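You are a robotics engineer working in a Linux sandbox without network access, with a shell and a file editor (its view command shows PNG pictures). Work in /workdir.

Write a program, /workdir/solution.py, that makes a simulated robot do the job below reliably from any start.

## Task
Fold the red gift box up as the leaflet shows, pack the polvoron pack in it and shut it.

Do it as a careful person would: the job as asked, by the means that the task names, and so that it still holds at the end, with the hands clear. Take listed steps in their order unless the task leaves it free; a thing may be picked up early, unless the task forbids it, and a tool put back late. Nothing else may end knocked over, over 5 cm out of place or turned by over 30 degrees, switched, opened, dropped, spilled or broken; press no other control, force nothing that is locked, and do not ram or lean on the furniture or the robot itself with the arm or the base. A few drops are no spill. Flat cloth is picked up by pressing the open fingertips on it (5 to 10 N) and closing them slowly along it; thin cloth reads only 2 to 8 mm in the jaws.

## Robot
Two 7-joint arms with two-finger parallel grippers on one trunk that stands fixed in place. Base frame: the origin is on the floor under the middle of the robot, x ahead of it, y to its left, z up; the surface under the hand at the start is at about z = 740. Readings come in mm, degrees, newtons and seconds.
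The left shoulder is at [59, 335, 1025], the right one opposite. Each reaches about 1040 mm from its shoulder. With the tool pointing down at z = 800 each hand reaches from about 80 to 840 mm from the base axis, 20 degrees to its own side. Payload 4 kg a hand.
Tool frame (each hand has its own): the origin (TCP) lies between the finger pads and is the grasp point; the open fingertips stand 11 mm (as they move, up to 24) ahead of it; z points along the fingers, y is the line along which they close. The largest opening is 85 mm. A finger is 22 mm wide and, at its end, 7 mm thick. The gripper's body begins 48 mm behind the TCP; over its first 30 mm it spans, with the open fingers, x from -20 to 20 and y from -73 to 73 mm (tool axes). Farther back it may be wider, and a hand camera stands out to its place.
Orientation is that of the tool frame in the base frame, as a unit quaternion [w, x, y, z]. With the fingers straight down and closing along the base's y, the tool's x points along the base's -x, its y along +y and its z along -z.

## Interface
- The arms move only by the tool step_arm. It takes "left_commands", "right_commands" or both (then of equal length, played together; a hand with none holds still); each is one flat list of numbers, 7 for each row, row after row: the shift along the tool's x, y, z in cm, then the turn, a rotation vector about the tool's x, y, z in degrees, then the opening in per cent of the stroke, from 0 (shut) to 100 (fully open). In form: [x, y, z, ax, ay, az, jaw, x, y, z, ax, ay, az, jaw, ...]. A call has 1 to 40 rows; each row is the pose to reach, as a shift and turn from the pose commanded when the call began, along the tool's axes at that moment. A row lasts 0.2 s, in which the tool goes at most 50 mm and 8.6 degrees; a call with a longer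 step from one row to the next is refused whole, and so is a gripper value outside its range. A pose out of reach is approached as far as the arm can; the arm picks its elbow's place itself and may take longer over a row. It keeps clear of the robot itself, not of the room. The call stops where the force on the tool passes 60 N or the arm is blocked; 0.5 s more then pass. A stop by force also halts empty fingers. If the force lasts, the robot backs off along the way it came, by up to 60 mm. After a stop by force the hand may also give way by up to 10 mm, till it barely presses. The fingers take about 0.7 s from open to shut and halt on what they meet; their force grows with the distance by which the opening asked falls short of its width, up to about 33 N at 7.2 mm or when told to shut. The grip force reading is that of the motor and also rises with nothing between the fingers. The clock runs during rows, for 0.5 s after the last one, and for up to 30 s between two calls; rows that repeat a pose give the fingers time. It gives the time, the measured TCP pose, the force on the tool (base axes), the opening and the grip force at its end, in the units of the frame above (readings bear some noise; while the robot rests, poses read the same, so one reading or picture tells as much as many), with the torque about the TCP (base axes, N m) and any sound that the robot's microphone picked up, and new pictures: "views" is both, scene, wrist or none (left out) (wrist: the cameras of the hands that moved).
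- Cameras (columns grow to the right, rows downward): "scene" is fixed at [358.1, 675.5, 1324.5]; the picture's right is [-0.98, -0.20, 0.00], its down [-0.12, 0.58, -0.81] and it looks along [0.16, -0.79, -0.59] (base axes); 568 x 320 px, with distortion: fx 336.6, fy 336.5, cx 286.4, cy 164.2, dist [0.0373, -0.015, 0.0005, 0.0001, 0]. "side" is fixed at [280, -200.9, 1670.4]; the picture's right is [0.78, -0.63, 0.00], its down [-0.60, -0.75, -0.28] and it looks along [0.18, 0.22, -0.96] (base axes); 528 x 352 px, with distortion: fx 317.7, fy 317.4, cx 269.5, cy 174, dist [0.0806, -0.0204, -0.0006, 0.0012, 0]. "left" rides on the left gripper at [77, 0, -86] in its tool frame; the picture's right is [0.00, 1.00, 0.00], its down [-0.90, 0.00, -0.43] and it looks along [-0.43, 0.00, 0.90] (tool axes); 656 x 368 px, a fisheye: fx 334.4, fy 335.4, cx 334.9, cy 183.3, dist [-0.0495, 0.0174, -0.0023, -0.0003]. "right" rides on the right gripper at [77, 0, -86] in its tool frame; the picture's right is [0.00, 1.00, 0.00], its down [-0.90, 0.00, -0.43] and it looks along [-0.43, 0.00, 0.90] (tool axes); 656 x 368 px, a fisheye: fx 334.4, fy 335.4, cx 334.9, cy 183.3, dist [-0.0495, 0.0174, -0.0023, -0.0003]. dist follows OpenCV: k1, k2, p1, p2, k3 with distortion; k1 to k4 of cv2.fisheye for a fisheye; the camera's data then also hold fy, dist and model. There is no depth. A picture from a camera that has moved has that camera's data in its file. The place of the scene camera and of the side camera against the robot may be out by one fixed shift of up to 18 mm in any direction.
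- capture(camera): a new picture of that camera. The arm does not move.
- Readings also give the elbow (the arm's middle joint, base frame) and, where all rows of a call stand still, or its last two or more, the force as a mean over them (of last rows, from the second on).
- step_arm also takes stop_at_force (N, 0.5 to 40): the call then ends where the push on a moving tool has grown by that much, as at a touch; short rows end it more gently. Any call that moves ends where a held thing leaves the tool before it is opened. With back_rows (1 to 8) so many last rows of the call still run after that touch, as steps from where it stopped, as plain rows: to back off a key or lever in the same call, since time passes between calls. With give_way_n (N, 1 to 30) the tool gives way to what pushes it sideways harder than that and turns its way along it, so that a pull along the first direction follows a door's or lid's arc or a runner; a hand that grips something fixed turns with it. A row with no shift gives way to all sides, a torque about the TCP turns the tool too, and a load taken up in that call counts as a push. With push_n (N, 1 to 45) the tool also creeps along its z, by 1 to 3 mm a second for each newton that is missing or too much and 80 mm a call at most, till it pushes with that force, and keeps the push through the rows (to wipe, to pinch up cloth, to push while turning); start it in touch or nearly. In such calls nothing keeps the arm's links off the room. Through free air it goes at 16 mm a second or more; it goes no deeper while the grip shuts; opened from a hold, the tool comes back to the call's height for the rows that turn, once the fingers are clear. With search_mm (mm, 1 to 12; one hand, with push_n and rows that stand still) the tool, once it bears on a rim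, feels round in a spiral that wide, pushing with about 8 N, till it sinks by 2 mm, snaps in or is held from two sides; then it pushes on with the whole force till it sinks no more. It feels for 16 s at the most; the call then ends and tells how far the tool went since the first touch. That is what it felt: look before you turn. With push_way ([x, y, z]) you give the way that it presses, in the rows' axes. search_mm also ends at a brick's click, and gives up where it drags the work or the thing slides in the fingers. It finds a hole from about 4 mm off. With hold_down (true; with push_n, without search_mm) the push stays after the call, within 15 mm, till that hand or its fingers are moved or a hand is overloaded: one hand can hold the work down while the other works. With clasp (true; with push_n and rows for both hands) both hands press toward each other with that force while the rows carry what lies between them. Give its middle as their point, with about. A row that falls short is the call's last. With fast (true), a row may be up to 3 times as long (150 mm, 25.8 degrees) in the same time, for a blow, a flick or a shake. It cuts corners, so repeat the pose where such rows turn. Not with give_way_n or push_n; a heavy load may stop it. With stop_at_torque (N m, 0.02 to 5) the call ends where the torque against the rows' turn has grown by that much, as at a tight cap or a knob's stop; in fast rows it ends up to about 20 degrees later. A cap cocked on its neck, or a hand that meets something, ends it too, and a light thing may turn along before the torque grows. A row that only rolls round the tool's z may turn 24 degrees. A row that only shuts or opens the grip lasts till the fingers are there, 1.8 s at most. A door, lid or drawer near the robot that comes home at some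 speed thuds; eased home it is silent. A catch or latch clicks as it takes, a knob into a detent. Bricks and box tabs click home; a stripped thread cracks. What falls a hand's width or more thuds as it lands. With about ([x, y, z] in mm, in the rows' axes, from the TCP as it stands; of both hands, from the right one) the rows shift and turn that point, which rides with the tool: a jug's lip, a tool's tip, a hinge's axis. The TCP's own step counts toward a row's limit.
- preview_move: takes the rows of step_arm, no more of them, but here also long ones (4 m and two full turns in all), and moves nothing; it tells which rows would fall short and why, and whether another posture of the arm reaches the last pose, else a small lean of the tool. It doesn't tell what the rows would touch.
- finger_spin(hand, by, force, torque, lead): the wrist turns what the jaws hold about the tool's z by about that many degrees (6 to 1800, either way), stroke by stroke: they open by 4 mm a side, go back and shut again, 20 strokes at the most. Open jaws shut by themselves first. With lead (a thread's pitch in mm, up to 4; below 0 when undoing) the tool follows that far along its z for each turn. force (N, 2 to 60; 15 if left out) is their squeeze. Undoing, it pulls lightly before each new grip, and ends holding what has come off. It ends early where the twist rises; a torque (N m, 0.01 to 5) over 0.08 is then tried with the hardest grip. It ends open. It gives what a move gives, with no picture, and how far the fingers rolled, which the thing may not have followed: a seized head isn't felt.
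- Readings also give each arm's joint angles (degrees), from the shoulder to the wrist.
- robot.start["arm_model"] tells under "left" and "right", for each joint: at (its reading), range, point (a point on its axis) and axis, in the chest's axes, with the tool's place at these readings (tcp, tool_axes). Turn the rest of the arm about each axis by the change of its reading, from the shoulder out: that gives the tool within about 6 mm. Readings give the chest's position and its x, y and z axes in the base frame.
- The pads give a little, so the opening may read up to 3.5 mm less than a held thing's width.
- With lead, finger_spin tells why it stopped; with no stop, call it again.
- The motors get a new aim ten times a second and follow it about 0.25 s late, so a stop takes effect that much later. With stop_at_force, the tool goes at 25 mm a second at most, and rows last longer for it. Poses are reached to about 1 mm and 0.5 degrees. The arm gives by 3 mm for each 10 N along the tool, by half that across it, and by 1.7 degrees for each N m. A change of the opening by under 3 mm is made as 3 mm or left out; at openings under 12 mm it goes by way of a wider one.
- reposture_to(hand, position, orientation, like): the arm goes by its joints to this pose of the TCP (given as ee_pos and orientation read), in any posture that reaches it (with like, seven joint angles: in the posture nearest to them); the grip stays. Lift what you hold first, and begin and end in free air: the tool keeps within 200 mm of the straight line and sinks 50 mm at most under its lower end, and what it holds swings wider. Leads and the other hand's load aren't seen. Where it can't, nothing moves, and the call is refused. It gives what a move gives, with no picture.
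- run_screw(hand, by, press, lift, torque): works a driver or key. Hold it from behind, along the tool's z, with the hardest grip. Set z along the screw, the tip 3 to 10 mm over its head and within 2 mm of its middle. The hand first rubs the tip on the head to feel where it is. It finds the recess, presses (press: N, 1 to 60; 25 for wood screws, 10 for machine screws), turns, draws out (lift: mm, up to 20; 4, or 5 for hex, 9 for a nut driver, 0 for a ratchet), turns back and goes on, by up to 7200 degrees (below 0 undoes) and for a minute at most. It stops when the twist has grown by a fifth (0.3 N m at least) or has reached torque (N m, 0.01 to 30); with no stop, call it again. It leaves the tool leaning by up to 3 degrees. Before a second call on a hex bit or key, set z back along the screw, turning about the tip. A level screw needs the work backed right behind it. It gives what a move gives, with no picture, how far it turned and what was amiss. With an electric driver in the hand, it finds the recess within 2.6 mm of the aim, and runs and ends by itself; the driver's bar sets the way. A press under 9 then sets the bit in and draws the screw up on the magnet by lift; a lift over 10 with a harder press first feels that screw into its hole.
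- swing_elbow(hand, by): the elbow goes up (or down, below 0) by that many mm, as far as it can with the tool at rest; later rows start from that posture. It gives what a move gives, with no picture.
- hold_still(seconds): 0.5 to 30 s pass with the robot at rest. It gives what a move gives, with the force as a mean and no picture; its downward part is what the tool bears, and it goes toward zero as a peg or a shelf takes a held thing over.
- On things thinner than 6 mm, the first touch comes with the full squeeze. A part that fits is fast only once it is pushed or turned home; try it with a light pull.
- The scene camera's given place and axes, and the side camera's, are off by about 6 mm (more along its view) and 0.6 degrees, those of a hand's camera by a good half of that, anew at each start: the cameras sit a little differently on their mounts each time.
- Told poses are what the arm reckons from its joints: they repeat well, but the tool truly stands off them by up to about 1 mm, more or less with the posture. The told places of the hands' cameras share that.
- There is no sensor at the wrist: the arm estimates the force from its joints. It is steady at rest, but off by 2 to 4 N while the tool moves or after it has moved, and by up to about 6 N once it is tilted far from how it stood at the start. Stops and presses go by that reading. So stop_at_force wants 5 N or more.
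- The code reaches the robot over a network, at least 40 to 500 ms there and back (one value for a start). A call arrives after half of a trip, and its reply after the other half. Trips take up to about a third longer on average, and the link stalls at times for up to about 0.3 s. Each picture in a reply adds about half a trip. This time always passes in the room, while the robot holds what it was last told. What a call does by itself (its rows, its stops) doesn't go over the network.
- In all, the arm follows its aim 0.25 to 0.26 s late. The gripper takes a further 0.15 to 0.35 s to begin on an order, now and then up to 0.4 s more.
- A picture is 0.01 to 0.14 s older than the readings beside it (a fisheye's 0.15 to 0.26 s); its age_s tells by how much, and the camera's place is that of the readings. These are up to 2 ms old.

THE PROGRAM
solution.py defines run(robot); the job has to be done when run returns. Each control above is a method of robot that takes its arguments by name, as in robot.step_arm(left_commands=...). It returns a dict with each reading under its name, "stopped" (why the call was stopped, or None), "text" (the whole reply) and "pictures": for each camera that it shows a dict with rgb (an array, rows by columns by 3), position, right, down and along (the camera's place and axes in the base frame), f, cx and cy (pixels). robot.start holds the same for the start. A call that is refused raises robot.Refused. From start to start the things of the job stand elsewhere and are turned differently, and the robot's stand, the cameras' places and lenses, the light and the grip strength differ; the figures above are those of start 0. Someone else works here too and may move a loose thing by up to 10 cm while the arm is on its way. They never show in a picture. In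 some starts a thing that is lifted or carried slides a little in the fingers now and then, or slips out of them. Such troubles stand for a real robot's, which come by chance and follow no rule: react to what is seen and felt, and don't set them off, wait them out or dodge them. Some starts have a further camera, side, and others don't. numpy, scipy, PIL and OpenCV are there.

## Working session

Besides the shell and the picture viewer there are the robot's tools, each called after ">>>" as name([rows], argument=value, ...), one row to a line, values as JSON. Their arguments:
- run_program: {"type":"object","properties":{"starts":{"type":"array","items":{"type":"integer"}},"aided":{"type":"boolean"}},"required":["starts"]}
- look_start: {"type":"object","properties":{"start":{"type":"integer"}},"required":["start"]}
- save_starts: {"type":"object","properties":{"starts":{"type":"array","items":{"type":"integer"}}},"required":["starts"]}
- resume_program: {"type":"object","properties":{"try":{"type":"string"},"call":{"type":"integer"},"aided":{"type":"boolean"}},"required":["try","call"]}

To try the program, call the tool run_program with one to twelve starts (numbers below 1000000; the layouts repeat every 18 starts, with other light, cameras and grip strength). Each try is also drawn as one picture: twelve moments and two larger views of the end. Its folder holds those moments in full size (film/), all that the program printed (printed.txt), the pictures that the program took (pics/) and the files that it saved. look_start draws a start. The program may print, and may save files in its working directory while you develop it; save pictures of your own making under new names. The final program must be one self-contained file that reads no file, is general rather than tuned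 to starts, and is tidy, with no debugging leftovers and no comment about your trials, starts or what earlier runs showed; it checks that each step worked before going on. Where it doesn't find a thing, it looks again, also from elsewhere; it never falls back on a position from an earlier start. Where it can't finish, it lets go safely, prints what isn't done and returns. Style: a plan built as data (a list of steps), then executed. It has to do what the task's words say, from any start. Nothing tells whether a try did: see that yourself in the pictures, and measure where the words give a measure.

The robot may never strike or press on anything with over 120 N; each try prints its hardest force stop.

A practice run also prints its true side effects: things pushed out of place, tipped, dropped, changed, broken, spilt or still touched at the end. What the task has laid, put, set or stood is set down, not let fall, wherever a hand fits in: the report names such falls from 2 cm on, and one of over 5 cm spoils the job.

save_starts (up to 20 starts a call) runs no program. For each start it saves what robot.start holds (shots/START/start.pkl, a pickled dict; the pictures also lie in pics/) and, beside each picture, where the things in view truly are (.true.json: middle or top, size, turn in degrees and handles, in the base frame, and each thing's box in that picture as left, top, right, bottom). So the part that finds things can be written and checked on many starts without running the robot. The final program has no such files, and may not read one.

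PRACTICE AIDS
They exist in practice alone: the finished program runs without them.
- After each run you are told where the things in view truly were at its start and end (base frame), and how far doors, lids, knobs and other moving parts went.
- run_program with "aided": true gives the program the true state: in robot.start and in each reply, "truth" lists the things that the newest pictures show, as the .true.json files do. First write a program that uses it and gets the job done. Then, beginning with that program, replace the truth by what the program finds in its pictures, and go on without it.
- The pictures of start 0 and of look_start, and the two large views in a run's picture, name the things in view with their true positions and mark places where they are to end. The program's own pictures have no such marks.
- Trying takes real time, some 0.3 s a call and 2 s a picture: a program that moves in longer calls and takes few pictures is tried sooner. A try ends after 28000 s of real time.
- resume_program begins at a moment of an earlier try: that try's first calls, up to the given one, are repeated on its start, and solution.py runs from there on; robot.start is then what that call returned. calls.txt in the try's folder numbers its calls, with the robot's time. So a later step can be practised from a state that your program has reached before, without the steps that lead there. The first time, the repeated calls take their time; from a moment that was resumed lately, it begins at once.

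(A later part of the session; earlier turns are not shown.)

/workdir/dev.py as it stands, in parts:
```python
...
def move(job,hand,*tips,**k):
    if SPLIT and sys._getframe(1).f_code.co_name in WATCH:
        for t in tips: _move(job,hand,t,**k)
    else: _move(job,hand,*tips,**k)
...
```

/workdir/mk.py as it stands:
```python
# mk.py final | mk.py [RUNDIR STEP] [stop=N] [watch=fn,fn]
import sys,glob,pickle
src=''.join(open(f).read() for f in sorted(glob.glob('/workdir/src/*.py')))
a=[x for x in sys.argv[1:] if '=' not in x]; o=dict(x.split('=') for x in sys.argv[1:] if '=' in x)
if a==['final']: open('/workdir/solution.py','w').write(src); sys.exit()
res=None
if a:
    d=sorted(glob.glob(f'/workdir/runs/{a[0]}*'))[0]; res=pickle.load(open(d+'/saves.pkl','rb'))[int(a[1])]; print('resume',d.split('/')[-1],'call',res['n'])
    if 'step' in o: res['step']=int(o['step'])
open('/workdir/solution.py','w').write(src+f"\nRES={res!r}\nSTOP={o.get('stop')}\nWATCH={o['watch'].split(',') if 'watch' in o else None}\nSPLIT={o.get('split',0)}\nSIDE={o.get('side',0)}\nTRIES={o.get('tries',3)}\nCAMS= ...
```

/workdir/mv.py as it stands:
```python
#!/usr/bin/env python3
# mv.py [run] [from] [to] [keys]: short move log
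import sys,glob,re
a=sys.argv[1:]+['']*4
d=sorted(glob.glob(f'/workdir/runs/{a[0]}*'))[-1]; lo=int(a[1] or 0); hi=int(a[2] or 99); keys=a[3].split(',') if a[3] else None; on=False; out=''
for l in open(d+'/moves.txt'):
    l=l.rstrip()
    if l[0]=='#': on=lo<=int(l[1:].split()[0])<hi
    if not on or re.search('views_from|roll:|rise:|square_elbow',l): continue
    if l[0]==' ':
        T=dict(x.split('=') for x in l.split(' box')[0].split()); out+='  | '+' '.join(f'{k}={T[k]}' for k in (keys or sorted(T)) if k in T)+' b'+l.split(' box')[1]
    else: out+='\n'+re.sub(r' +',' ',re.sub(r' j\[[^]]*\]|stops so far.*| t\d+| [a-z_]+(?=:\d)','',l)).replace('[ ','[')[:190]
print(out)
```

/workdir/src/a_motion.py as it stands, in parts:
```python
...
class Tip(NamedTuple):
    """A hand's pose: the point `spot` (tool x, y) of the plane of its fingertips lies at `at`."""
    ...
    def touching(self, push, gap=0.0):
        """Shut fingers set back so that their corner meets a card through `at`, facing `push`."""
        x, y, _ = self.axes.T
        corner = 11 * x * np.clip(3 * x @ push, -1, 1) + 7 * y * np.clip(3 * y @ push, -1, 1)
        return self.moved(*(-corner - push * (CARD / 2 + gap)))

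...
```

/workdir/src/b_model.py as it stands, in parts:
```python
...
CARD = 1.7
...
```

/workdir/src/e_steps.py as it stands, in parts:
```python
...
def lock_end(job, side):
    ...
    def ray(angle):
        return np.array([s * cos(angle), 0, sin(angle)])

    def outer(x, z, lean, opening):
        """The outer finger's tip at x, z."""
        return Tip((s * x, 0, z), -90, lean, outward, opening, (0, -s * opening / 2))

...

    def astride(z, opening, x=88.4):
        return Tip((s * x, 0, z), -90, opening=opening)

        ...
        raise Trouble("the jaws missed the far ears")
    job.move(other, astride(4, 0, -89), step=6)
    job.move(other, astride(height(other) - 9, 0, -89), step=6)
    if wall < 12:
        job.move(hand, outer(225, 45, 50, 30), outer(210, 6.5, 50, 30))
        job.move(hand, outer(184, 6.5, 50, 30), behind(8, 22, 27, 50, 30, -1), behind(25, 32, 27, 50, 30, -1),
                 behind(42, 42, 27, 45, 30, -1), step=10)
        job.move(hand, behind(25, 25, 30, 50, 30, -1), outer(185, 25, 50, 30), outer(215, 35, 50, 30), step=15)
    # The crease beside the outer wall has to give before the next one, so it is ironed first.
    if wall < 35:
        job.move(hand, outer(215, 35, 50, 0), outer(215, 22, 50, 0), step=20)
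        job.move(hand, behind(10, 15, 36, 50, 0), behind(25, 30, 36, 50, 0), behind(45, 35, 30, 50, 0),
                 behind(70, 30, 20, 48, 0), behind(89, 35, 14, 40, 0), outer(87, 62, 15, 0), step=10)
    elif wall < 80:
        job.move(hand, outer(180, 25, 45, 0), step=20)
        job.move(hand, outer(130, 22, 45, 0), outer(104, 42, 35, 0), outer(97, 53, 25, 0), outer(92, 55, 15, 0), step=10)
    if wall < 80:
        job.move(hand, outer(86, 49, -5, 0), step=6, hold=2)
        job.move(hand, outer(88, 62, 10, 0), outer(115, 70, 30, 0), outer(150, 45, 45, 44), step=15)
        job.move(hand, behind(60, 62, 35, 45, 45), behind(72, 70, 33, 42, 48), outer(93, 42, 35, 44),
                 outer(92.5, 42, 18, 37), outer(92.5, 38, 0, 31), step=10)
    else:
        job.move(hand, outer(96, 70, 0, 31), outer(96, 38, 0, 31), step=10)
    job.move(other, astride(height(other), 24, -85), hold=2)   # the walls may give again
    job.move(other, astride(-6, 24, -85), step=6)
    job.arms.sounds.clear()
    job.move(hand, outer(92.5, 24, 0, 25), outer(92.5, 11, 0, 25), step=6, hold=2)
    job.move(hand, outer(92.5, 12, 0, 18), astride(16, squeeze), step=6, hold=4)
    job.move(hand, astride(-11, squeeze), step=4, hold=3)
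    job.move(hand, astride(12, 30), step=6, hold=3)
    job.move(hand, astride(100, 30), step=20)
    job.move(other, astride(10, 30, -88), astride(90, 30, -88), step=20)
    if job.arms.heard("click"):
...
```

>>> resume_program(try="050_start9", call=245, aided=true)

```text
start 9: the program ran to its end; ended at 674 s after 90 calls; force stops 0; side effects: none; picture: runs/051_start9/film.png
truly, at the start (base frame, mm): red gift box middle [445.0, 243.0, 741.0], turned -70.0 degrees; polvoron pack middle [469.0, -201.0, 753.0], turned -90.0 degrees; red gift box inside top [449.0, 245.0, 742.0], turned -70.0 degrees; red gift box left lid wing middle [556.0, 392.0, 741.0], turned to 0.0 degrees (shut 90.0, open 0.0); red gift box left back ear middle [479.0, 373.0, 741.0], turned to 0.0 degrees (shut 90.0, open 0.0); red gift box lid middle [589.0, 296.0, 741.0], turned to -0.0 degrees (shut 90.0, open 0.0); red gift box back wall middle [518.0, 270.0, 741.0], turned to -0.0 degrees (shut 90.0, open 0.0); red gift box left outer wall middle [405.0, 353.0, 741.0], turned to -0.0 degrees (shut 90.0, open 0.0); red gift box tuck flap middle [657.0, 320.0, 741.0], turned to -0.0 degrees (shut 90.0, open 0.0); red gift box left wall top middle [396.0, 380.0, 741.0], turned to -0.0 degrees (shut 90.0, open 0.0); red gift box left inner wall middle [386.0, 406.0, 741.0], turned to -0.0 degrees (shut 90.0, open 0.0); red gift box left front ear middle [337.0, 321.0, 741.0], turned to -0.0 degrees (shut 90.0, open 0.0); red gift box right lid wing middle [625.0, 201.0, 741.0], turned to 0.0 degrees (shut 90.0, open 0.0); red gift box right inner wall middle [504.0, 81.0, 741.0], turned to -0.0 degrees (shut 90.0, open 0.0); red gift box right back ear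 middle [554.0, 165.0, 741.0], turned to 0.0 degrees (shut 90.0, open 0.0); red gift box right wall top middle [495.0, 107.0, 741.0], turned to -0.0 degrees (shut 90.0, open 0.0)
truly, at the end (base frame, mm): red gift box middle [406.0, 131.0, 741.0], turned -90.0 degrees; polvoron pack middle [449.0, -270.0, 753.0], turned -180.0 degrees; red gift box inside top [410.0, 131.0, 742.0], turned -90.0 degrees; red gift box right lid wing middle [478.0, 29.0, 839.0], turned to 0.2 degrees (shut 90.0, open 0.0); red gift box left lid wing middle [478.0, 232.0, 839.0], turned to 0.2 degrees (shut 90.0, open 0.0); red gift box tuck flap middle [507.0, 131.0, 905.0], turned to 4.9 degrees (shut 90.0, open 0.0); red gift box right inner wall middle [406.0, 31.0, 794.0], turned to 81.3 degrees (shut 90.0, open 0.0); red gift box lid middle [477.0, 131.0, 838.0], turned to -26.8 degrees (shut 90.0, open 0.0); red gift box right front ear middle [376.0, 41.0, 767.0], turned to 87.0 degrees (shut 90.0, open 0.0); red gift box left front ear middle [376.0, 220.0, 767.0], turned to 86.6 degrees (shut 90.0, open 0.0); red gift box right outer wall middle [406.0, 24.0, 762.0], turned to 51.9 degrees (shut 90.0, open 0.0); red gift box right back ear middle [435.0, 42.0, 765.0], turned to 88.3 degrees (shut 90.0, open 0.0); red gift box left back ear middle [435.0, 220.0, 765.0], turned to 86.4 degrees (shut 90.0, open 0.0); red gift box left inner wall middle [406.0, 302.0, 749.0], turned to 17.5 degrees (shut 90.0, open 0.0); red gift box left wall top middle [406.0, 276.0, 741.0], turned to 0.2 degrees (shut 90.0, open 0.0); red gift box left outer wall middle [406.0, 248.0, 741.0], turned to 0.0 degrees (shut 90.0, open 0.0)
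truly, parts that move: red gift box left lid wing turns from 90 (shut) to 0 (open) degrees: 0 at the start, 0 to 0.2 on the way, 0.2 at the end; red gift box left back ear turns from 90 (shut) to 0 (open) degrees: 0 at the start, -81.9 to 165.9 on the way, 86.4 at the end; red gift box lid turns from 90 (shut) to 0 (open) degrees: -0 at the start, -53 to 14.7 on the way, -26.8 at the end; red gift box back wall turns from 90 (shut) to 0 (open) degrees: -0 at the start, -0 to 169.8 on the way, 91.4 at the end; red gift box left outer wall turns from 90 (shut) to 0 (open) degrees: -0 at the start, -0.1 to 0.6 on the way, 0 at the end; red gift box tuck flap turns from 90 (shut) to 0 (open) degrees: -0 at the start, -4.6 to 41.2 on the way, 4.9 at the end; red gift box left wall top turns from 90 (shut) to 0 (open) degrees: -0 at the start, -0 to 11.7 on the way, 0.2 at the end; red gift box left inner wall turns from 90 (shut) to 0 (open) degrees: -0 at the start, -0.1 to 40.3 on the way, 17.5 at the end
#13 raise and lock the right end n245 t0
  look n335 ok=True sh0.69/0.97 box 409,129,-88 err [ 3.  -2.2  1.6] RO=52(52) RT=76(30) RI=100(81) RBE=96(88)
NOT DONE raise and lock the right end
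```

```bash
cd /workdir && python3 sec.py last right 9:29 50,190; ./mv.py last 13 14 RO,RT,RI,fr,ba 2>/dev/null| head -5;  ./mv.py 051 13 14 RO,RT,RI,fr,ba | cut -c1-150
```

```text
#13 raise and lock the right end
248:632 L[-90.2 -0.1 69.6] F[-3 1 2] w36.4 g0 R[214.9 0.1 99.8] F[-2 3 1] w0.0 g26
249:1091 L[-90.4 -0.1 17.1] F[-2 -2 1] w36.4 g0  | RI=20 fr=78 ba=80 b 406 130 -90 0
251:1092 L[-89.4 0. 17.2] F[-1 0 2] w2.0 g26  | RI=20 fr=78 ba=80 b 405 129 -90 0
253:1095 L[-88.9 0.6 8.2] F[-2 -1 11] w2.0 g25  | RI=20 fr=88 ba=90 b 406 129 -90 0
255:1096 L[-88.5 0.5 6.2] F[-1 -5 19] w2.0 g26  | RI=20 fr=91 ba=92 b 406 129 -90 0
257:1098 R[215.6 -0.2 56.7] F[-1 2 1] w30.0 g0  | RI=20 fr=91 ba=92 b 406 129 -90 0
259:1098 R[200.8 -1. 18.3] F[-1 2 2] w30.0 g0  | RI=20 fr=91 ba=92 b 406 129 -90 0
261:1099 R[174.4 -0. 18.3] F[-1 2 2] w30.0 g0  | RT=1 RI=21 fr=91 ba=92 b 406 129 -90 0
263:1099 R[160.6 -0.5 33.7] F[-1 2 2] w30.0 g0  | RO=4 RT=6 RI=31 fr=91 ba=92 b 406 129 -90 0
265:1099 R[148.4 -0. 60.3] F[-1 2 2] w30.0 g0  | RO=21 RT=8 RI=35 fr=91 b 406 129 -90 0
267:1099 R[125.3 -0.3 79.4] F[0 0 1] w30.0 g1  | RO=40 RT=9 RI=38 fr=91 b 406 129 -90 0
269:1101 R[152.8 -0.1 60.3] F[-2 3 2] w30.0 g0  | RO=26 RT=3 RI=24 fr=92 b 406 129 -90 0
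271:1101 R[175.8 -0.5 36.9] F[-2 3 1] w30.0 g0  | RO=17 RT=1 RI=21 fr=92 ba=92 b 406 129 -90 0
273:1101 R[205.4 0.1 46.7] F[-2 3 1] w30.0 g0  | RO=17 RT=1 RI=21 fr=92 ba=92 b 406 129 -90 0
275:1104 R[215.2 0.1 35.1] F[-1 2 1] w0.0 g25  | RO=17 RT=1 RI=21 fr=92 ba=92 b 406 129 -90 0
277:1104 R[215.5 -0.5 21.9] F[-1 2 2] w0.0 g26  | RO=17 RT=1 RI=21 fr=92 ba=92 b 406 129 -90 0
279:1105 R[183.4 0.2 20.1] F[-1 1 2] w0.0 g26  | RO=17 RT=1 RI=21 fr=92 ba=92 b 406 129 -90 0
281:1105 R[168. -0.6 50. ] F[-1 3 1] w0.0 g25  | RO=28 RT=4 RI=26 fr=92 ba=92 b 406 130 -90 0
283:1105 R[140.9 -0.1 68.1] F[-1 3 1] w0.0 g26  | RO=42 RT=7 RI=34 fr=92 b 406 130 -90 0
285:1105 R[110.4 -0.3 72. ] F[0 2 3] w0.0 g26  | RO=55 RT=13 RI=50 fr=92 b 406 130 -90 0
287:1105 R[87.2 -0.5 67.7] F[0 2 3] w0.0 g25  | RO=69 RT=12 RI=68 fr=92 b 406 130 -90 0
289:1105 R[87.7 -0.6 61.7] F[-1 1 1] w0.0 g26  | RO=64 RT=12 RI=84 fr=92 b 406 130 -90 0
291:1111 R[86. 0.4 51.7] F[2 0 5] w0.0 g26  | RO=61 RT=10 RI=106 fr=92 b 406 130 -90 0
293:1112 R[88.4 -0.4 62.5] F[-1 2 -1] w0.0 g26  | RO=54 RT=7 RI=96 fr=92 b 406 130 -90 0
295:1112 R[115.6 -0.5 69.9] F[1 2 2] w0.0 g26  | RO=40 RT=4 RI=79 fr=92 b 406 130 -90 0
297:1112 R[135.1 0.1 60.7] F[-1 1 3] w44.8 g0  | RO=41 RT=3 RI=70 fr=92 b 406 130 -90 0
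299:1113 R[118.4 -0.4 62.6] F[-1 2 2] w44.8 g0  | RO=50 RT=4 RI=74 fr=92 b 406 130 -90 0
301:1113 R[100.3 -0. 57.6] F[0 2 1] w47.6 g1  | RO=59 RT=5 RI=82 fr=92 b 406 130 -90 0
303:1113 R[75. 0.2 54.4] F[0 1 1] w44.0 g0  | RO=88 RT=3 RI=71 fr=92 b 406 130 -90 0
305:1113 R[74.9 -0. 47.7] F[-1 1 1] w37.2 g0  | RO=90 RT=6 RI=89 fr=92 b 406 130 -90 0
307:1113 R[77.3 0.3 39.1] F[2 0 4] w30.8 g1  | RO=90 RT=9 RI=112 fr=92 ba=92 b 406 130 -90 0
309:1117 L[-85.4 -0.3 4.8] F[0 0 0] w24.0 g0  | RO=90 RT=9 RI=114 fr=92 ba=92 b 406 130 -90 0
311:1118 L[-85.4 -0.2 1.1] F[-2 -2 19] w24.4 g1  | RO=90 RT=9 RI=114 fr=88 ba=92 b 406 130 -90 0
313:1120 R[80.5 -0.3 24.2] F[1 0 2] w24.0 g1  | RO=90 RT=8 RI=137 fr=87 ba=92 b 406 130 -90 0
315:1120 R[80.3 -0.2 11.2] F[1 1 2] w24.4 g1  | RO=90 RT=12 RI=142 fr=87 ba=92 b 406 130 -90 0
317:1121 R[83.4 -0.6 11.5] F[-1 0 -1] w18.0 g2  | RO=90 RT=25 RI=137 fr=87 ba=92 b 406 130 -90 0
319:1121 R[89.1 -0.2 15.1] F[0 1 -2] w6.4 g13  | RO=90 RT=53 RI=126 fr=87 ba=92 b 406 130 -90 1
321:1122 R[88.8 1.8 1.6] F[8 -2 23] w6.4 g14  | RO=90 RT=57 RI=123 fr=87 ba=92 b 406 131 -90 0
323:1123 R[88.8 -0.3 11.9] F[-1 2 -1] w30.4 g0  | RO=90 RT=41 RI=121 fr=87 ba=92 b 406 131 -90 0
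325:1124 R[88.9 0.4 99.6] F[-3 0 -2] w30.4 g0  | RO=52 RT=30 RI=81 fr=87 ba=91 b 406 131 -90 0
327:1125 L[-88.5 -0.6 9.7] F[-1 -2 0] w29.6 g0  | RT=30 RI=81 fr=87 ba=91 b 406 131 -90 0
329:1125 L[-88.5 -0.2 89.8] F[-1 0 1] w29.6 g0  | RO=52 RT=30 RI=81 fr=87 b 406 131 -90 0
```

View /workdir/v/a.png

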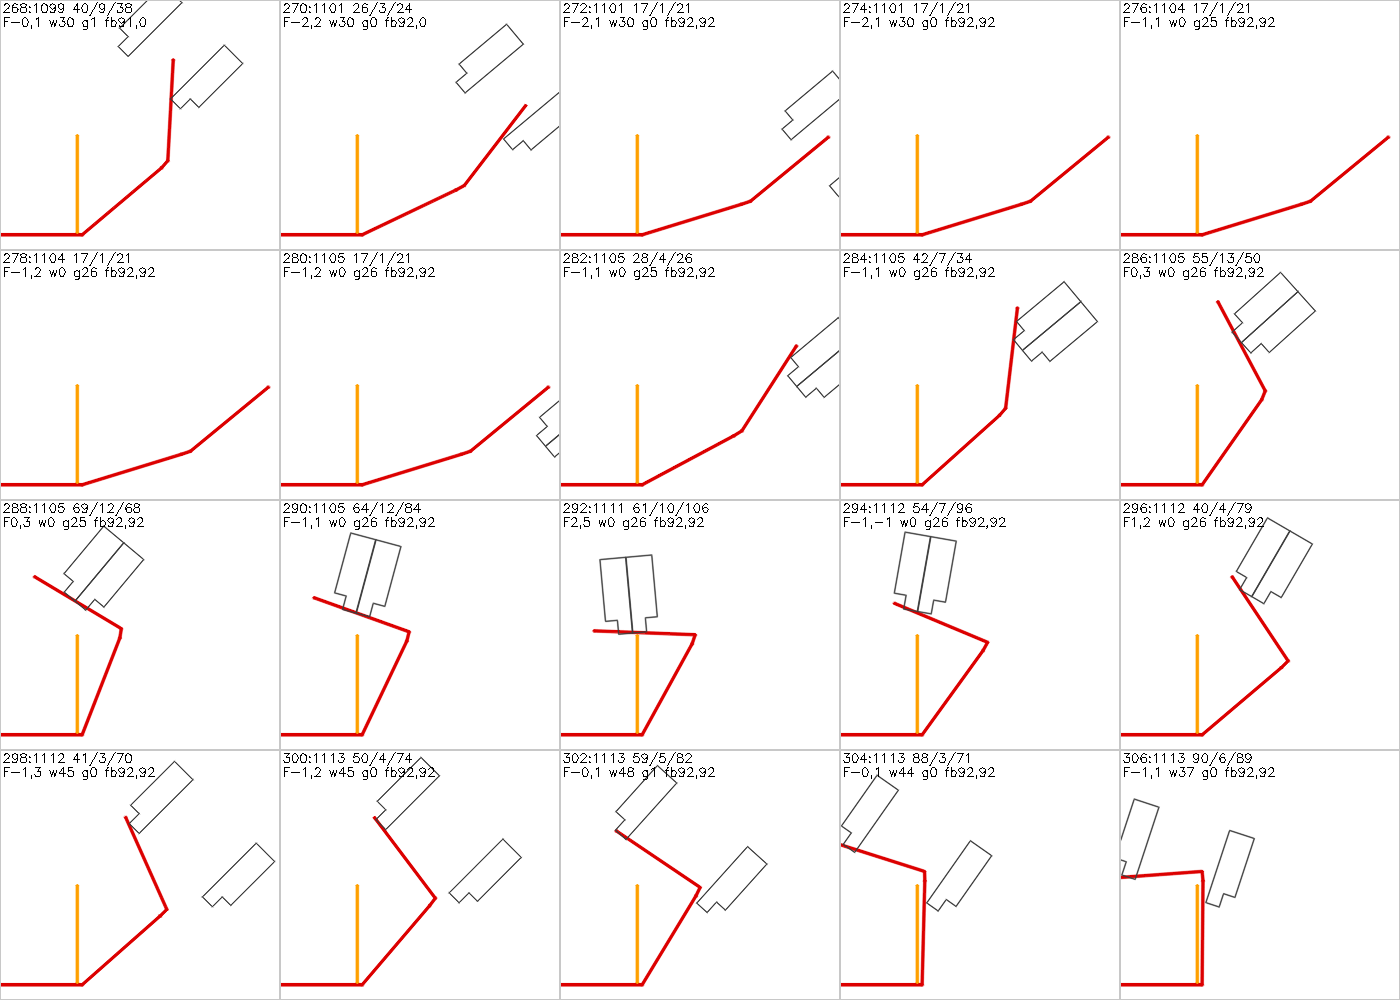

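```bash
cd /workdir && cp -r src src_ctx6 && python3 - <<'E'
p='src/e_steps.py'; s=open(p).read()
old=s[s.index("    # The crease beside the outer wall has to give before the next one"):s.index("        job.move(hand, outer(88, 62, 10, 0), outer(115, 70, 30, 0)")]
new='''    if wall < 80:
        # The crease beside the outer wall has to give before the next one, so it is ironed first.
        job.move(hand, outer(215, 35, 50, 0), outer(215, 22, 50, 0), step=20)
        job.move(hand, outer(170, 16, 50, 0), *map(against, range(30, 91, 15)), step=10)
        job.move(hand, outer(97, 57, 45, 0), outer(91, 60, 40, 0), outer(88, 57, 28, 0), outer(87, 52, 12, 0), step=4)
        job.move(hand, outer(86, 43, 0, 0), step=4, hold=2)
'''
s=s.replace(old,new)
s=s.replace('''    def astride(z, opening, x=88.4):''','''    def against(wall):
        """Shut fingers behind the outer wall."""
        return Tip((s * 90.8, 0, CARD / 2) + 44 * ray(wall), -90, 50, outward).touching(ray(wall + 90))

    def astride(z, opening, x=88.4):''')
s=s.replace("job.move(other, astride(-6, 24, -85), step=6)","job.move(other, astride(-2, 24, -85), step=6)")
open(p,'w').write(s)
E
python3 mk.py 050_start9 13 stop=15 watch=lock_end split=1 tries=1
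```

```text
resume 050_start9 call 245
```

>>> resume_program(try="050_start9", call=245, aided=true)

```text
start 9: the program ran to its end; ended at 793 s after 195 calls; force stops 0; side effects: none; picture: runs/052_start9/film.png
truly, at the start (base frame, mm): red gift box middle [445.0, 243.0, 741.0], turned -70.0 degrees; polvoron pack middle [469.0, -201.0, 753.0], turned -90.0 degrees; red gift box inside top [449.0, 245.0, 742.0], turned -70.0 degrees; red gift box left lid wing middle [556.0, 392.0, 741.0], turned to 0.0 degrees (shut 90.0, open 0.0); red gift box left back ear middle [479.0, 373.0, 741.0], turned to 0.0 degrees (shut 90.0, open 0.0); red gift box lid middle [589.0, 296.0, 741.0], turned to -0.0 degrees (shut 90.0, open 0.0); red gift box back wall middle [518.0, 270.0, 741.0], turned to -0.0 degrees (shut 90.0, open 0.0); red gift box left outer wall middle [405.0, 353.0, 741.0], turned to -0.0 degrees (shut 90.0, open 0.0); red gift box tuck flap middle [657.0, 320.0, 741.0], turned to -0.0 degrees (shut 90.0, open 0.0); red gift box left wall top middle [396.0, 380.0, 741.0], turned to -0.0 degrees (shut 90.0, open 0.0); red gift box left inner wall middle [386.0, 406.0, 741.0], turned to -0.0 degrees (shut 90.0, open 0.0); red gift box left front ear middle [337.0, 321.0, 741.0], turned to -0.0 degrees (shut 90.0, open 0.0); red gift box right lid wing middle [625.0, 201.0, 741.0], turned to 0.0 degrees (shut 90.0, open 0.0); red gift box right inner wall middle [504.0, 81.0, 741.0], turned to -0.0 degrees (shut 90.0, open 0.0); red gift box right back ear middle [554.0, 165.0, 741.0], turned to 0.0 degrees (shut 90.0, open 0.0); red gift box right wall top middle [495.0, 107.0, 741.0], turned to -0.0 degrees (shut 90.0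, open 0.0)
truly, at the end (base frame, mm): red gift box middle [409.0, 131.0, 741.0], turned -91.0 degrees; polvoron pack middle [449.0, -270.0, 753.0], turned -180.0 degrees; red gift box inside top [413.0, 131.0, 742.0], turned -91.0 degrees; red gift box right lid wing middle [482.0, 29.0, 839.0], turned to 0.2 degrees (shut 90.0, open 0.0); red gift box left lid wing middle [484.0, 232.0, 839.0], turned to 0.2 degrees (shut 90.0, open 0.0); red gift box tuck flap middle [512.0, 130.0, 904.0], turned to 5.1 degrees (shut 90.0, open 0.0); red gift box left wall top middle [410.0, 220.0, 793.0], turned to 92.0 degrees (shut 90.0, open 0.0); red gift box right wall top middle [409.0, 42.0, 793.0], turned to 93.9 degrees (shut 90.0, open 0.0); red gift box lid middle [482.0, 130.0, 838.0], turned to -26.8 degrees (shut 90.0, open 0.0); red gift box left outer wall middle [410.0, 222.0, 767.0], turned to 89.5 degrees (shut 90.0, open 0.0); red gift box left inner wall middle [410.0, 217.0, 768.0], turned to 87.2 degrees (shut 90.0, open 0.0); red gift box right outer wall middle [409.0, 40.0, 767.0], turned to 89.5 degrees (shut 90.0, open 0.0); red gift box right inner wall middle [409.0, 45.0, 767.0], turned to 85.2 degrees (shut 90.0, open 0.0); red gift box front wall middle [358.0, 131.0, 767.0], turned to 89.3 degrees (shut 90.0, open 0.0); red gift box back wall middle [460.0, 130.0, 767.0], turned to 90.6 degrees (shut 90.0, open 0.0)
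truly, parts that move: red gift box left lid wing turns from 90 (shut) to 0 (open) degrees: 0 at the start, 0 to 0.2 on the way, 0.2 at the end; red gift box left back ear turns from 90 (shut) to 0 (open) degrees: 0 at the start, 0 to 110.3 on the way, 89.4 at the end; red gift box lid turns from 90 (shut) to 0 (open) degrees: -0 at the start, -27.1 to -0 on the way, -26.8 at the end; red gift box back wall turns from 90 (shut) to 0 (open) degrees: -0 at the start, -0 to 92.2 on the way, 90.6 at the end; red gift box left outer wall turns from 90 (shut) to 0 (open) degrees: -0 at the start, -0 to 91 on the way, 89.5 at the end; red gift box tuck flap turns from 90 (shut) to 0 (open) degrees: -0 at the start, -0 to 5.1 on the way, 5.1 at the end; red gift box left wall top turns from 90 (shut) to 0 (open) degrees: -0 at the start, -0 to 103.2 on the way, 92 at the end; red gift box left inner wall turns from 90 (shut) to 0 (open) degrees: -0 at the start, -0 to 105.3 on the way, 87.2 at the end
#13 raise and lock the right end n245 t0
  look n343 ok=True sh0.92/0.98 box 404,132,-90 err [-1.6  0.7 -0.5] RO=91(90) RT=89(93) RI=90(86)
#14 raise and lock the left end n343 t680
  look n440 ok=True sh0.93/0.99 box 408,131,-91 err [-0.8  0.1  0.4] LO=89(90) LT=88(92) LI=90(87)
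DONE 791.9
```

```bash
cd /workdir && python3 sec.py last right 13:38 50,190; ./mv.py 052 13 14 RO,RT,RI | cut -c1-120 | tail -36;  ./mv.py 052 14 15 LO,LT,LI | cut -c1-120 | tail -36
```

```text
267:1103 R[124.8 0. 79.8] F[-1 1 1] w30.0 g0  | RO=41 RT=9 RI=36 b 406 129 -90 0
269:1105 R[152.1 -0.3 60.1] F[-2 3 2] w30.0 g0  | RO=26 RT=3 RI=24 b 406 129 -90 0
271:1105 R[175.5 -0.1 36.5] F[-2 3 1] w30.0 g0  | RO=18 RT=1 RI=21 b 406 129 -90 0
273:1105 R[205.8 -0.2 46.3] F[-2 3 1] w30.0 g0  | RO=18 RT=1 RI=21 b 406 129 -90 0
275:1108 R[215.2 -0.2 34.8] F[-1 2 1] w0.0 g25  | RO=18 RT=1 RI=21 b 406 129 -90 0
277:1108 R[215.4 -0.4 22.4] F[-1 1 2] w0.0 g26  | RO=18 RT=1 RI=21 b 406 129 -90 0
279:1109 R[170.3 0.3 16. ] F[-1 1 2] w0.0 g26  | RO=18 RT=1 RI=21 b 406 129 -90 0
281:1109 R[134.6 -0.2 16.5] F[-1 3 1] w0.0 g26  | RO=39 RT=4 RI=27 b 406 130 -90 0
283:1109 R[127.4 -0.2 25.5] F[-1 4 1] w0.0 g25  | RO=50 RT=2 RI=21 b 406 130 -90 1
285:1109 R[118.7 0.2 33.2] F[0 4 1] w0.0 g26  | RO=62 RT=1 RI=21 b 406 130 -90 0
287:1109 R[107.7 -0.5 38.2] F[1 2 2] w0.0 g26  | RO=75 RT=1 RI=20 b 406 130 -90 0
289:1109 R[96.9 0.1 39.5] F[-1 3 2] w0.0 g26  | RO=88 RT=1 RI=20 b 406 130 -90 0
291:1110 R[97.3 -0.3 57.2] F[-1 3 1] w0.0 g25  | RO=86 RT=1 RI=20 b 406 130 -90 0
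293:1110 R[91.3 -0. 60.1] F[0 3 2] w0.0 g25  | RO=90 RT=4 RI=24 b 406 130 -90 0
295:1110 R[90. -0.1 57.2] F[3 3 3] w0.0 g26  | RO=90 RT=14 RI=34 b 406 130 -90 0
297:1110 R[86.7 -0.2 55.5] F[1 0 7] w0.0 g22  | RO=90 RT=42 RI=36 b 406 130 -90 0
299:1111 R[85.4 -0.4 53.2] F[4 -2 16] w0.0 g22  | RO=90 RT=70 RI=24 b 406 130 -90 0
301:1112 R[88. -0.1 62.7] F[0 0 1] w0.0 g26  | RO=83 RT=42 RI=23 b 406 130 -90 0
303:1112 R[115.7 -0.4 69.5] F[-1 1 1] w0.0 g26  | RO=54 RT=37 RI=22 b 406 130 -90 0
305:1112 R[135.2 -0.3 60.2] F[-1 3 2] w43.6 g0  | RO=51 RT=36 RI=21 b 406 130 -90 0
307:1113 R[118.2 0.1 62.9] F[0 3 1] w43.6 g0  | RO=60 RT=37 RI=21 b 406 130 -90 0
309:1113 R[100.4 -0.5 57.2] F[0 1 2] w47.6 g0  | RO=69 RT=46 RI=26 b 406 130 -90 0
311:1113 R[75.1 0.7 54.9] F[0 0 2] w44.8 g0  | RO=88 RT=45 RI=26 b 406 130 -90 0
313:1113 R[74.7 -0.2 47.8] F[-1 -1 2] w37.2 g1  | RO=90 RT=58 RI=33 b 406 130 -90 0
315:1113 R[77.1 -0.3 38.8] F[0 0 3] w30.8 g2  | RO=90 RT=64 RI=56 b 406 130 -90 0
317:1117 L[-85.4 0.4 5.9] F[-1 -1 0] w24.0 g0  | RO=90 RT=66 RI=55 b 406 130 -90 0
319:1118 L[-85.3 -0.6 1.3] F[-2 -2 11] w24.0 g0  | RO=90 RT=66 RI=55 b 406 130 -90 0
321:1120 R[80.5 -0.1 23.9] F[1 2 1] w24.4 g1  | RO=90 RT=87 RI=59 b 406 130 -90 0
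323:1120 R[80.6 -0.1 11. ] F[1 0 1] w24.4 g1  | RO=90 RT=100 RI=55 b 406 130 -90 0
325:1121 R[83.8 -0. 11.5] F[1 1 -1] w18.4 g3  | RO=89 RT=100 RI=63 b 406 130 -90 0
327:1121 R[89.9 0.2 14.8] F[0 1 -2] w6.4 g14  | RO=90 RT=73 RI=107 b 406 129 -90 1
329:1122 R[88.6 2. 0.3] F[8 0 20] w6.4 g13 heard: click  | RO=90 RT=94 RI=86 b 407 131 -90 0
331:1123 R[88.7 0.3 11.9] F[0 2 -1] w30.0 g0  | RO=90 RT=93 RI=86 b 407 131 -90 0
333:1124 R[88.3 -0.9 99.8] F[0 1 -2] w30.0 g0  | RO=90 RT=93 RI=86 b 407 131 -90 0
335:1125 L[-88.2 -0.4 9.6] F[-1 0 0] w30.0 g0  | RO=90 RT=93 RI=86 b 406 131 -90 0
337:1125 L[-87.8 -0.3 90. ] F[-1 -1 1] w30.0 g0  | RO=90 RT=93 RI=86 b 406 131 -90 0
364:1103 L[-125.1 -0.5 79.8] F[-4 0 2] w30.0 g1  | LO=43 LT=8 LI=31 b 408 134 -90 1
366:1105 L[-152.7 -0.4 60. ] F[0 1 0] w30.0 g0  | LO=25 LT=2 LI=21 b 408 134 -90 1
368:1105 L[-175.7 -0.6 36.3] F[-3 -1 0] w30.0 g0  | LO=18 LT=1 LI=19 b 408 134 -90 1
370:1105 L[-205.5 -0.3 46.4] F[-1 -1 2] w30.0 g0  | LO=18 LT=1 LI=19 b 408 134 -90 1
372:1108 L[-215.5 0.5 34.7] F[0 -1 0] w0.0 g25  | LO=18 LT=1 LI=19 b 408 134 -90 1
374:1108 L[-215.2 -0.2 21.8] F[-2 1 1] w0.0 g26  | LO=18 LT=1 LI=19 b 408 134 -90 1
376:1109 L[-170.4 0.2 16.3] F[-3 1 1] w0.0 g26  | LO=18 LT=1 LI=19 b 408 134 -90 1
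378:1109 L[-134.2 -0.6 16.6] F[-1 1 0] w0.0 g26  | LO=36 LT=6 LI=30 b 408 134 -90 1
380:1109 L[-127.2 0. 26.4] F[-2 0 1] w0.0 g26  | LO=46 LT=3 LI=22 b 408 134 -90 2
382:1109 L[-118.5 0.3 33.1] F[-2 1 0] w0.0 g26  | LO=59 LT=1 LI=19 b 408 134 -90 2
384:1109 L[-108.4 -0.3 37.3] F[-2 -1 3] w0.0 g26  | LO=73 LT=1 LI=19 b 408 134 -91 1
386:1109 L[-96.6 -0.7 39.7] F[-1 2 2] w0.0 g26  | LO=89 LT=1 LI=19 b 408 134 -90 1
388:1110 L[-97.5 -0.2 57. ] F[0 0 2] w0.0 g26  | LO=88 LT=1 LI=19 b 408 134 -90 1
390:1110 L[-93.8 0.3 60. ] F[-7 0 2] w0.0 g26  | LO=91 LT=8 LI=19 b 408 134 -90 2
392:1110 L[-93.1 0.8 57.8] F[-10 -2 3] w0.0 g26  | LO=91 LT=18 LI=19 b 409 133 -91 1
394:1110 L[-91.9 0.6 53.8] F[-11 0 6] w0.0 g25  | LO=91 LT=52 LI=19 b 408 133 -90 0
396:1111 L[-90.5 0.5 52.6] F[-13 -4 26] w0.0 g22  | LO=91 LT=92 LI=11 b 408 132 -90 0
398:1112 L[-87.9 -0.1 61.8] F[-1 0 1] w0.0 g26  | LO=80 LT=57 LI=18 b 408 132 -90 0
400:1112 L[-115.5 0.1 70.2] F[-2 1 1] w0.0 g26  | LO=52 LT=49 LI=18 b 408 133 -90 0
402:1112 L[-134.5 -0.1 60.8] F[-3 0 2] w44.4 g0  | LO=52 LT=49 LI=18 b 408 133 -90 0
404:1113 L[-118.8 -0.6 62.8] F[-3 -1 2] w44.4 g0  | LO=56 LT=49 LI=18 b 409 133 -90 0
406:1113 L[-101.2 -0.3 57.8] F[-1 -1 3] w48.4 g0  | LO=65 LT=58 LI=21 b 409 133 -90 0
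408:1113 L[-75.5 -0.1 55.2] F[-4 0 1] w44.4 g0  | LO=87 LT=54 LI=20 b 409 133 -90 1
410:1113 L[-74.7 -0.5 47.9] F[-2 -1 0] w36.4 g0  | LO=90 LT=68 LI=25 b 409 133 -90 0
412:1113 L[-77.6 0.3 38.2] F[-1 0 2] w31.2 g1  | LO=90 LT=88 LI=32 b 409 133 -91 0
414:1117 R[85. 0.2 17.2] F[-1 2 -1] w24.4 g0  | LO=90 LT=88 LI=32 b 409 132 -90 0
416:1118 R[85. -0.2 -0.1] F[-1 -1 4] w24.4 g0  | LO=90 LT=89 LI=32 b 409 133 -90 0
418:1120 L[-80.4 0.2 24.1] F[-1 0 1] w24.8 g2  | LO=90 LT=102 LI=44 b 409 132 -90 0
420:1120 L[-80.3 0.1 10.7] F[-3 2 1] w24.4 g1  | LO=90 LT=103 LI=52 b 409 132 -90 0
422:1121 L[-83.6 -0.1 11.8] F[-1 -1 1] w18.8 g4  | LO=89 LT=100 LI=62 b 409 132 -90 0
424:1121 L[-89.5 0.1 15.3] F[-3 0 1] w6.4 g14  | LO=90 LT=75 LI=105 b 409 132 -90 1
426:1122 L[-88.2 1.6 1. ] F[-6 -3 29] w6.4 g13 heard: click  | LO=90 LT=93 LI=88 b 410 131 -91 0
428:1123 L[-88.5 -0. 11.8] F[-1 0 1] w30.4 g0  | LO=90 LT=92 LI=87 b 410 131 -91 0
430:1124 L[-88.9 -0.4 99.6] F[0 0 2] w30.4 g0  | LO=90 LT=92 LI=87 b 410 131 -91 0
432:1125 R[88.3 -0.3 9.7] F[-1 -1 0] w30.4 g0  | LO=90 LT=92 LI=87 b 409 131 -91 0
434:1125 R[88.1 -0.3 89.8] F[0 1 0] w30.4 g0  | LO=90 LT=92 LI=87 b 409 131 -91 0
```

```bash
cd /workdir && sed -i 's/outer(97, 57, 45, 0), outer(91, 60, 40, 0), outer(88, 57, 28, 0), outer(87, 52, 12, 0)/outer(98, 59, 45, 0), outer(91, 62, 40, 0), outer(87, 59, 28, 0), outer(86, 53, 12, 0)/' src/e_steps.py && cat runs/050_start17/dev.txt | cut -c1-150; head -14 runs/050_start9/dev.txt | cut -c1-200; ./mv.py 050_start9 3 4
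```

```text
#0 take a stand n0 t0
#1 find the box and the pack n2 t19
  look n11 ok=True sh0.98/0.99 box 504,54,-119 err [ 0.7 -0.  -0.3] 
  pack [ 525.1 -212.5  -91.3] (525.0, -212.0, 753.0, -91.0, 0)
#2 feel the table n11 t30
  look n21 ok=True sh0.99/0.99 box 504,54,-119 err [ 0.8 -0.3 -0.2] 
#3 put the pack aside n21 t65
  pack [ 527.6 -211.4  -91.5] (525.0, -212.0, 753.0, -91.0, 0)
  pack [ 527.4 -211.3  -91.5] (525.0, -212.0, 753.0, -91.0, 0)
  pack [ 451.9 -272.6  179. ] (451.0, -270.0, 753.0, -180.0, 0)
#4 calibrate the cameras n35 t97
  look n46 ok=True sh0.98/0.99 box 375,86,-123 err [ 1.6 -0.6  0.4] 
  look n58 ok=True sh0.99/0.99 box 382,66,-74 err [ 0.7 -0.8 -0.4] 
  look n69 ok=True sh0.98/0.99 box 375,34,-39 err [ 1.  -0.9  0.3] 
  look n81 ok=True sh0.99/0.99 box 405,24,-1 err [ 0.6 -1.4  0.1] 
#5 lift the tuck's edge n98 t225
  look n114 ok=True sh0.98/0.99 box 404,24,-1 err [-0.4 -0.1 -0. ] tu=17(17)
#6 lift the front wall's edge n114 t256
  look n130 ok=True sh0.98/0.99 box 404,24,-1 err [ 0.  -0.6 -0. ] fr=17(17)
#7 raise the front wall n130 t286
  look n146 ok=True sh0.96/0.99 box 404,29,-1 err [-0.9 -0.5 -0. ] fr=89(86) LFE=-37(-35) RFE=-37(-35)
#8 raise the back wall n146 t321
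  look n166 ok=True sh0.95/0.99 box 405,22,-2 err [-0.8 -0.   0.3] fr=89(86) ba=81(83) li=-19(-26) tu=-11(2) LBE=-44(-42) RBE=-39(-42)
#9 lift the right end's edge n166 t371
  look n181 ok=True sh0.72/0.97 box 406,129,-90 err [ 0.8  0.4 -0. ] tu=-11(2)
  look n198 ok=True sh0.74/0.98 box 405,133,-90 err [ 0.8 -0.7 -0.1] tu=-11(2) RI=14(12)
#10 lift the left end's edge n198 t448
  look n215 ok=True sh0.73/0.97 box 405,130,-89 err [ 0.2 -0.3 -0.2] tu=-10(2) LT=-0(13) LI=18(4)
#11 fold the right ears in n215 t483
  look n233 ok=True sh0.96/0.99 box 405,129,-89 err [-0.  -1.1 -0.2] tu=-9(2) LT=-0(13) LI=17(4) RFE=89(86) RBE=98(88)
#12 fold the left ears in n233 t536
  look n252 ok=True sh0.96/0.99 box 404,129,-89 err [-0.6 -0.6 -0.3] tu=-8(2) LT=-1(13) LI=17(4) LFE=88(87) LBE=90(87) RBE=98(88)
#13 raise and lock the right end n252 t594
  look n280 ok=True sh0.78/0.98 box 405,129,-89 err [ 0.5 -0.6 -0.2] tu=-7(2) LT=-1(13) LI=17(4) RO=92(90) RT=88(93) RI=90(86)
#14 raise and lock the left end n280 t659
  look n306 ok=True sh0.88/0.97 box 416,128,-89 err [ 9.  -1.1 -0.1] tu=-6(2) LO=91(90) LT=35(95) LI=2(84)
#15 put the pack into the box n306 t718
  pack [ 450.8 -272.  -180. ] (451.0, -270.0, 753.0, -180.0, 0)
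  pack [ 451.1 -271.4  179.6] (451.0, -270.0, 753.0, -180.0, 0)
  pack [420.9 124.8 -89.4] (420.0, 126.0, 755.0, -89.0, 0)
  look n326 ok=True sh0.91/0.98 box 420,126,-87 err [ 1.2 -1.1  0.1] tu=-5(3) LT=34(95) LI=1(84)
#16 fold the right wing in n326 t769
  look n345 ok=True sh0.86/0.98 box 421,128,-87 err [ 0.2 -0.9 -0.1] li=-16(-18) tu=-4(6) LT=34(95) LI=1(84) RW=101(91)
#17 fold the left wing in n345 t814
  look n360 ok=True sh0.79/0.96 box 413,129,-90 err [ 8.9 -0.9 -0.3] tu=-4(6) LT=35(95) LI=1(84) RW=100(91)
  look n379 ok=True sh0.81/0.96 box 424,129,-90 err [10.2 -0.8 -0.5] li=-19(-18) tu=-4(4) LT=35(95) LI=1(84) LW=95(91) RW=99(91)
#18 tuck the lid in n379 t892
  look n394 ok=True sh0.86/0.96 box 411,131,-90 err [ 8.3 -0.8  0.4] tu=-3(4) LT=35(95) LI=1(84) RW=98(91)
  ! 406 t957 shut_lid:1197 R[-22.2 -49.  169. ] F[ 0 -2 -1] w85.3 g0 j[ 67  30  -9 109  72  35 -38] stopped in row 3 (left hand): the held thing left 
  ! 412 t975 shut_lid:1204 R[ -7.6 -79.2  62.7] F[ 0 -2 -1] w0.0 g22 j[ 35  38 -18 120  52 -10  82] stopped in row 2 (left hand): the held thing left 
  look n423 ok=True sh0.96/0.99 box 394,133,-89 err [-0.3 -0.5  0. ] ba=95(91) li=90(91) tu=93 LT=34(94) LI=-0(85) RW=98(91)
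#19 press the lid shut n423 t993
  look n435 ok=True sh0.97/0.99 box 393,133,-89 err [-0.6 -0.3  0.1] li=91(91) LT=33(94) LI=-0(85) RW=98(91)
DONE 1018.2
#0 take a stand n0 t0
#1 find the box and the pack n2 t18
  look n11 ok=True sh1.00/0.98 box 445,245,-70 err [-0.3  1.8 -0.3] 
  pack [ 466.9 -200.   -91.1] (469.0, -201.0, 753.0, -90.0, 0)
#2 feel the table n11 t28
  look n21 ok=True sh1.00/0.99 box 445,245,-70 err [-0.   1.9 -0.2] 
#3 put the pack aside n21 t61
  pack [ 470.3 -199.9  -90.8] (469.0, -201.0, 753.0, -90.0, 0)
  pack [ 470.6 -200.5  -91.1] (469.0, -201.0, 753.0, -90.0, 0)
Trouble while trying to put the pack aside: a finger met something on its way down
  pack [ 546.  -152.9  -90.1] (548.0, -155.0, 753.0, -89.0, 0)
  pack [ 548.5 -154.   -89.6] (548.0, -155.0, 753.0, -89.0, 0)
  pack [ 548.8 -153.4  -89.9] (548.0, -155.0, 753.0, -89.0, 0)
  pack [ 449.6 -270.9  179. ] (449.0, -270.0, 753.0, -180.0, 0)

#3 put the pack aside
22:630 L[-210.9 47.5 260.7] F[-2 -2 1] w0.0 g25
25:632 R[426.1 -130.3 102.4] F[0 0 -1] w70.0 g0
27:859 R[426.8 -127.3 64.6] F[1 1 -1] w70.0 g0
29:863 R[427.6 -125.9 18.2] F[-1 0 2] w70.0 g0 stopped in row 12 (right hand): the force on the tool changed by as much as was asked; the commanded pose now lies on the row's line, as far al
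30:690 R[427.9 -125.8 18.6] F[-1 -1 3] w85.2 g0
31:690 R[427.4 -126.4 88. ] F[-1 -1 2] w85.2 g0
37:630 L[-211.4 49.1 290.4] F[-2 0 1] w0.0 g26
40:632 R[408.4 -39.5 109.9] F[-1 1 0] w70.4 g0
42:859 R[410.6 -38. 64.6] F[0 1 0] w70.4 g0
44:863 R[410. -37.3 11.3] F[-1 0 1] w70.4 g0
45:866 R[410.3 -36.8 11. ] F[-1 -1 1] w52.0 g19
46:885 R[486.3 -170. 23.3] F[0 0 -2] w52.0 g18
47:886 R[485.9 -169.6 11.6] F[0 0 0] w52.0 g18
48:887 R[486. -169.5 11.4] F[-1 0 1] w60.4 g0
49:888 R[485.7 -169.9 109.9] F[0 1 -1] w60.4 g0
```

```bash
cd /workdir && cat lk.py rl.py vt.py; python3 lk.py 050_start17 306
```

```text
# lk.py RUN N [after|truth] : overlay of a saved look
import sys,glob
exec(open('/workdir/vt.py').read())
f=sorted(glob.glob(f'/workdir/runs/{sys.argv[1]}*/look{int(sys.argv[2]):03d}.pkl'))[0]; L=pickle.load(open(f,'rb'))
V=[View(*v) for v in L['views']]; K=dict(L['after'])
if sys.argv[3:]==['truth']: K.update({k:v for k,v in L['truth'].items() if k in K})
tile([overlay(v,K,sc=1) for v in V],2)
# rl.py RUN:N ... : redo saved looks offline
import glob,pickle,sys,time
for f in sorted(glob.glob('/workdir/src/*.py')): exec(open(f).read())
np.set_printoptions(suppress=True,precision=1,linewidth=200)
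def short(n): return ''.join(w[0] for w in n.split()).upper() if ' ' in n else n[:2]
_e=explain; LAST=[]
def explain(*a): LAST.append(_e(*a)); return LAST[-1]
def one(f):
    L=pickle.load(open(f,'rb')); j=Job.__new__(Job); j.known=dict(L['before']); j.loose=L['loose']; T=L['truth']; t=time.time(); LAST.clear()
    ok=j.locate([View(*v) for v in L['views']],L['outcomes'],**({'reach':(150,375)} if L['n']<15 else {})); K=LAST[-1].values
    return f"{f[14:]} {ok} stages{len(LAST)} {LAST[-1].outline:.2f}/{LAST[-1].area:.2f} {time.time()-t:.0f}s err {np.array([K['x']-T['x'],K['y']-T['y'],wrap(K['yaw']-T['yaw'])]) if 'x' in T else ''} "+' '.join(f"{short(n)}={K[n]:.0f}({T[n]:.0f})" for n in FOLDS if n in T and abs(K[n]-T[n])>7)
if __name__=='__main__':
    from multiprocessing import Pool
    fs=[]
    for a in sys.argv[1:]:
        r,n=(a.split(':')+['*'])[:2]; fs+=sorted(glob.glob(f'/workdir/runs/{r}/look{n}.pkl'))
    cv2.setNumThreads(1)
    with Pool() as p:
        for l in p.imap(one,fs): print(l,flush=True)
import pickle,sys,time
for f in ('a_motion','b_model','c_sight'): exec(open(f'/workdir/src/{f}.py').read())
np.set_printoptions(suppress=True,precision=2,linewidth=200)
def known0(**k):
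    d={n:0. for n in FOLDS}; d.update(x=0.,y=0.,z=740.,yaw=0.); d.update({f'{h} {n}':0. for h in HANDS for n in SEAT}); d.update(k); return d
def truthpose(T):
    # least squares over all reported pivots for a flat blank
    P=[];Qq=[]
    for t in T:
        n=t['name']
        if n=='red gift box': b=t
    return b['centre'][0],b['centre'][1],b['yaw']
def overlay(view,known,reach=3,sc=1.5):
    im=cv2.resize(np.ascontiguousarray(view.picture['rgb'][:,:,::-1]),None,fx=sc,fy=sc,interpolation=cv2.INTER_CUBIC)
    e=view.edges(known,reach); R=rims(known); m=e.misses(known,R[0],R[2])
    for p in view.pixels(R[0],known): cv2.circle(im,tuple(np.round((p+.5)*sc-.5).astype(int)),0,(255,255,255),-1)
    at=e.target+e.normal*m[:,None]
    for p,f,mm in zip(at,e.found,m): cv2.circle(im,tuple(np.round((p+.5)*sc-.5).astype(int)),1,(0,160,0) if f and abs(mm)<1.5 else (255,0,0),-1)
    return im
def tile(ims,c,fn='/workdir/v/a.png'):
    ims=list(ims)
    while len(ims)%c: ims.append(ims[0]*0)
    cv2.imwrite(fn,np.vstack([np.hstack(ims[i:i+c]) for i in range(0,len(ims),c)]))
```

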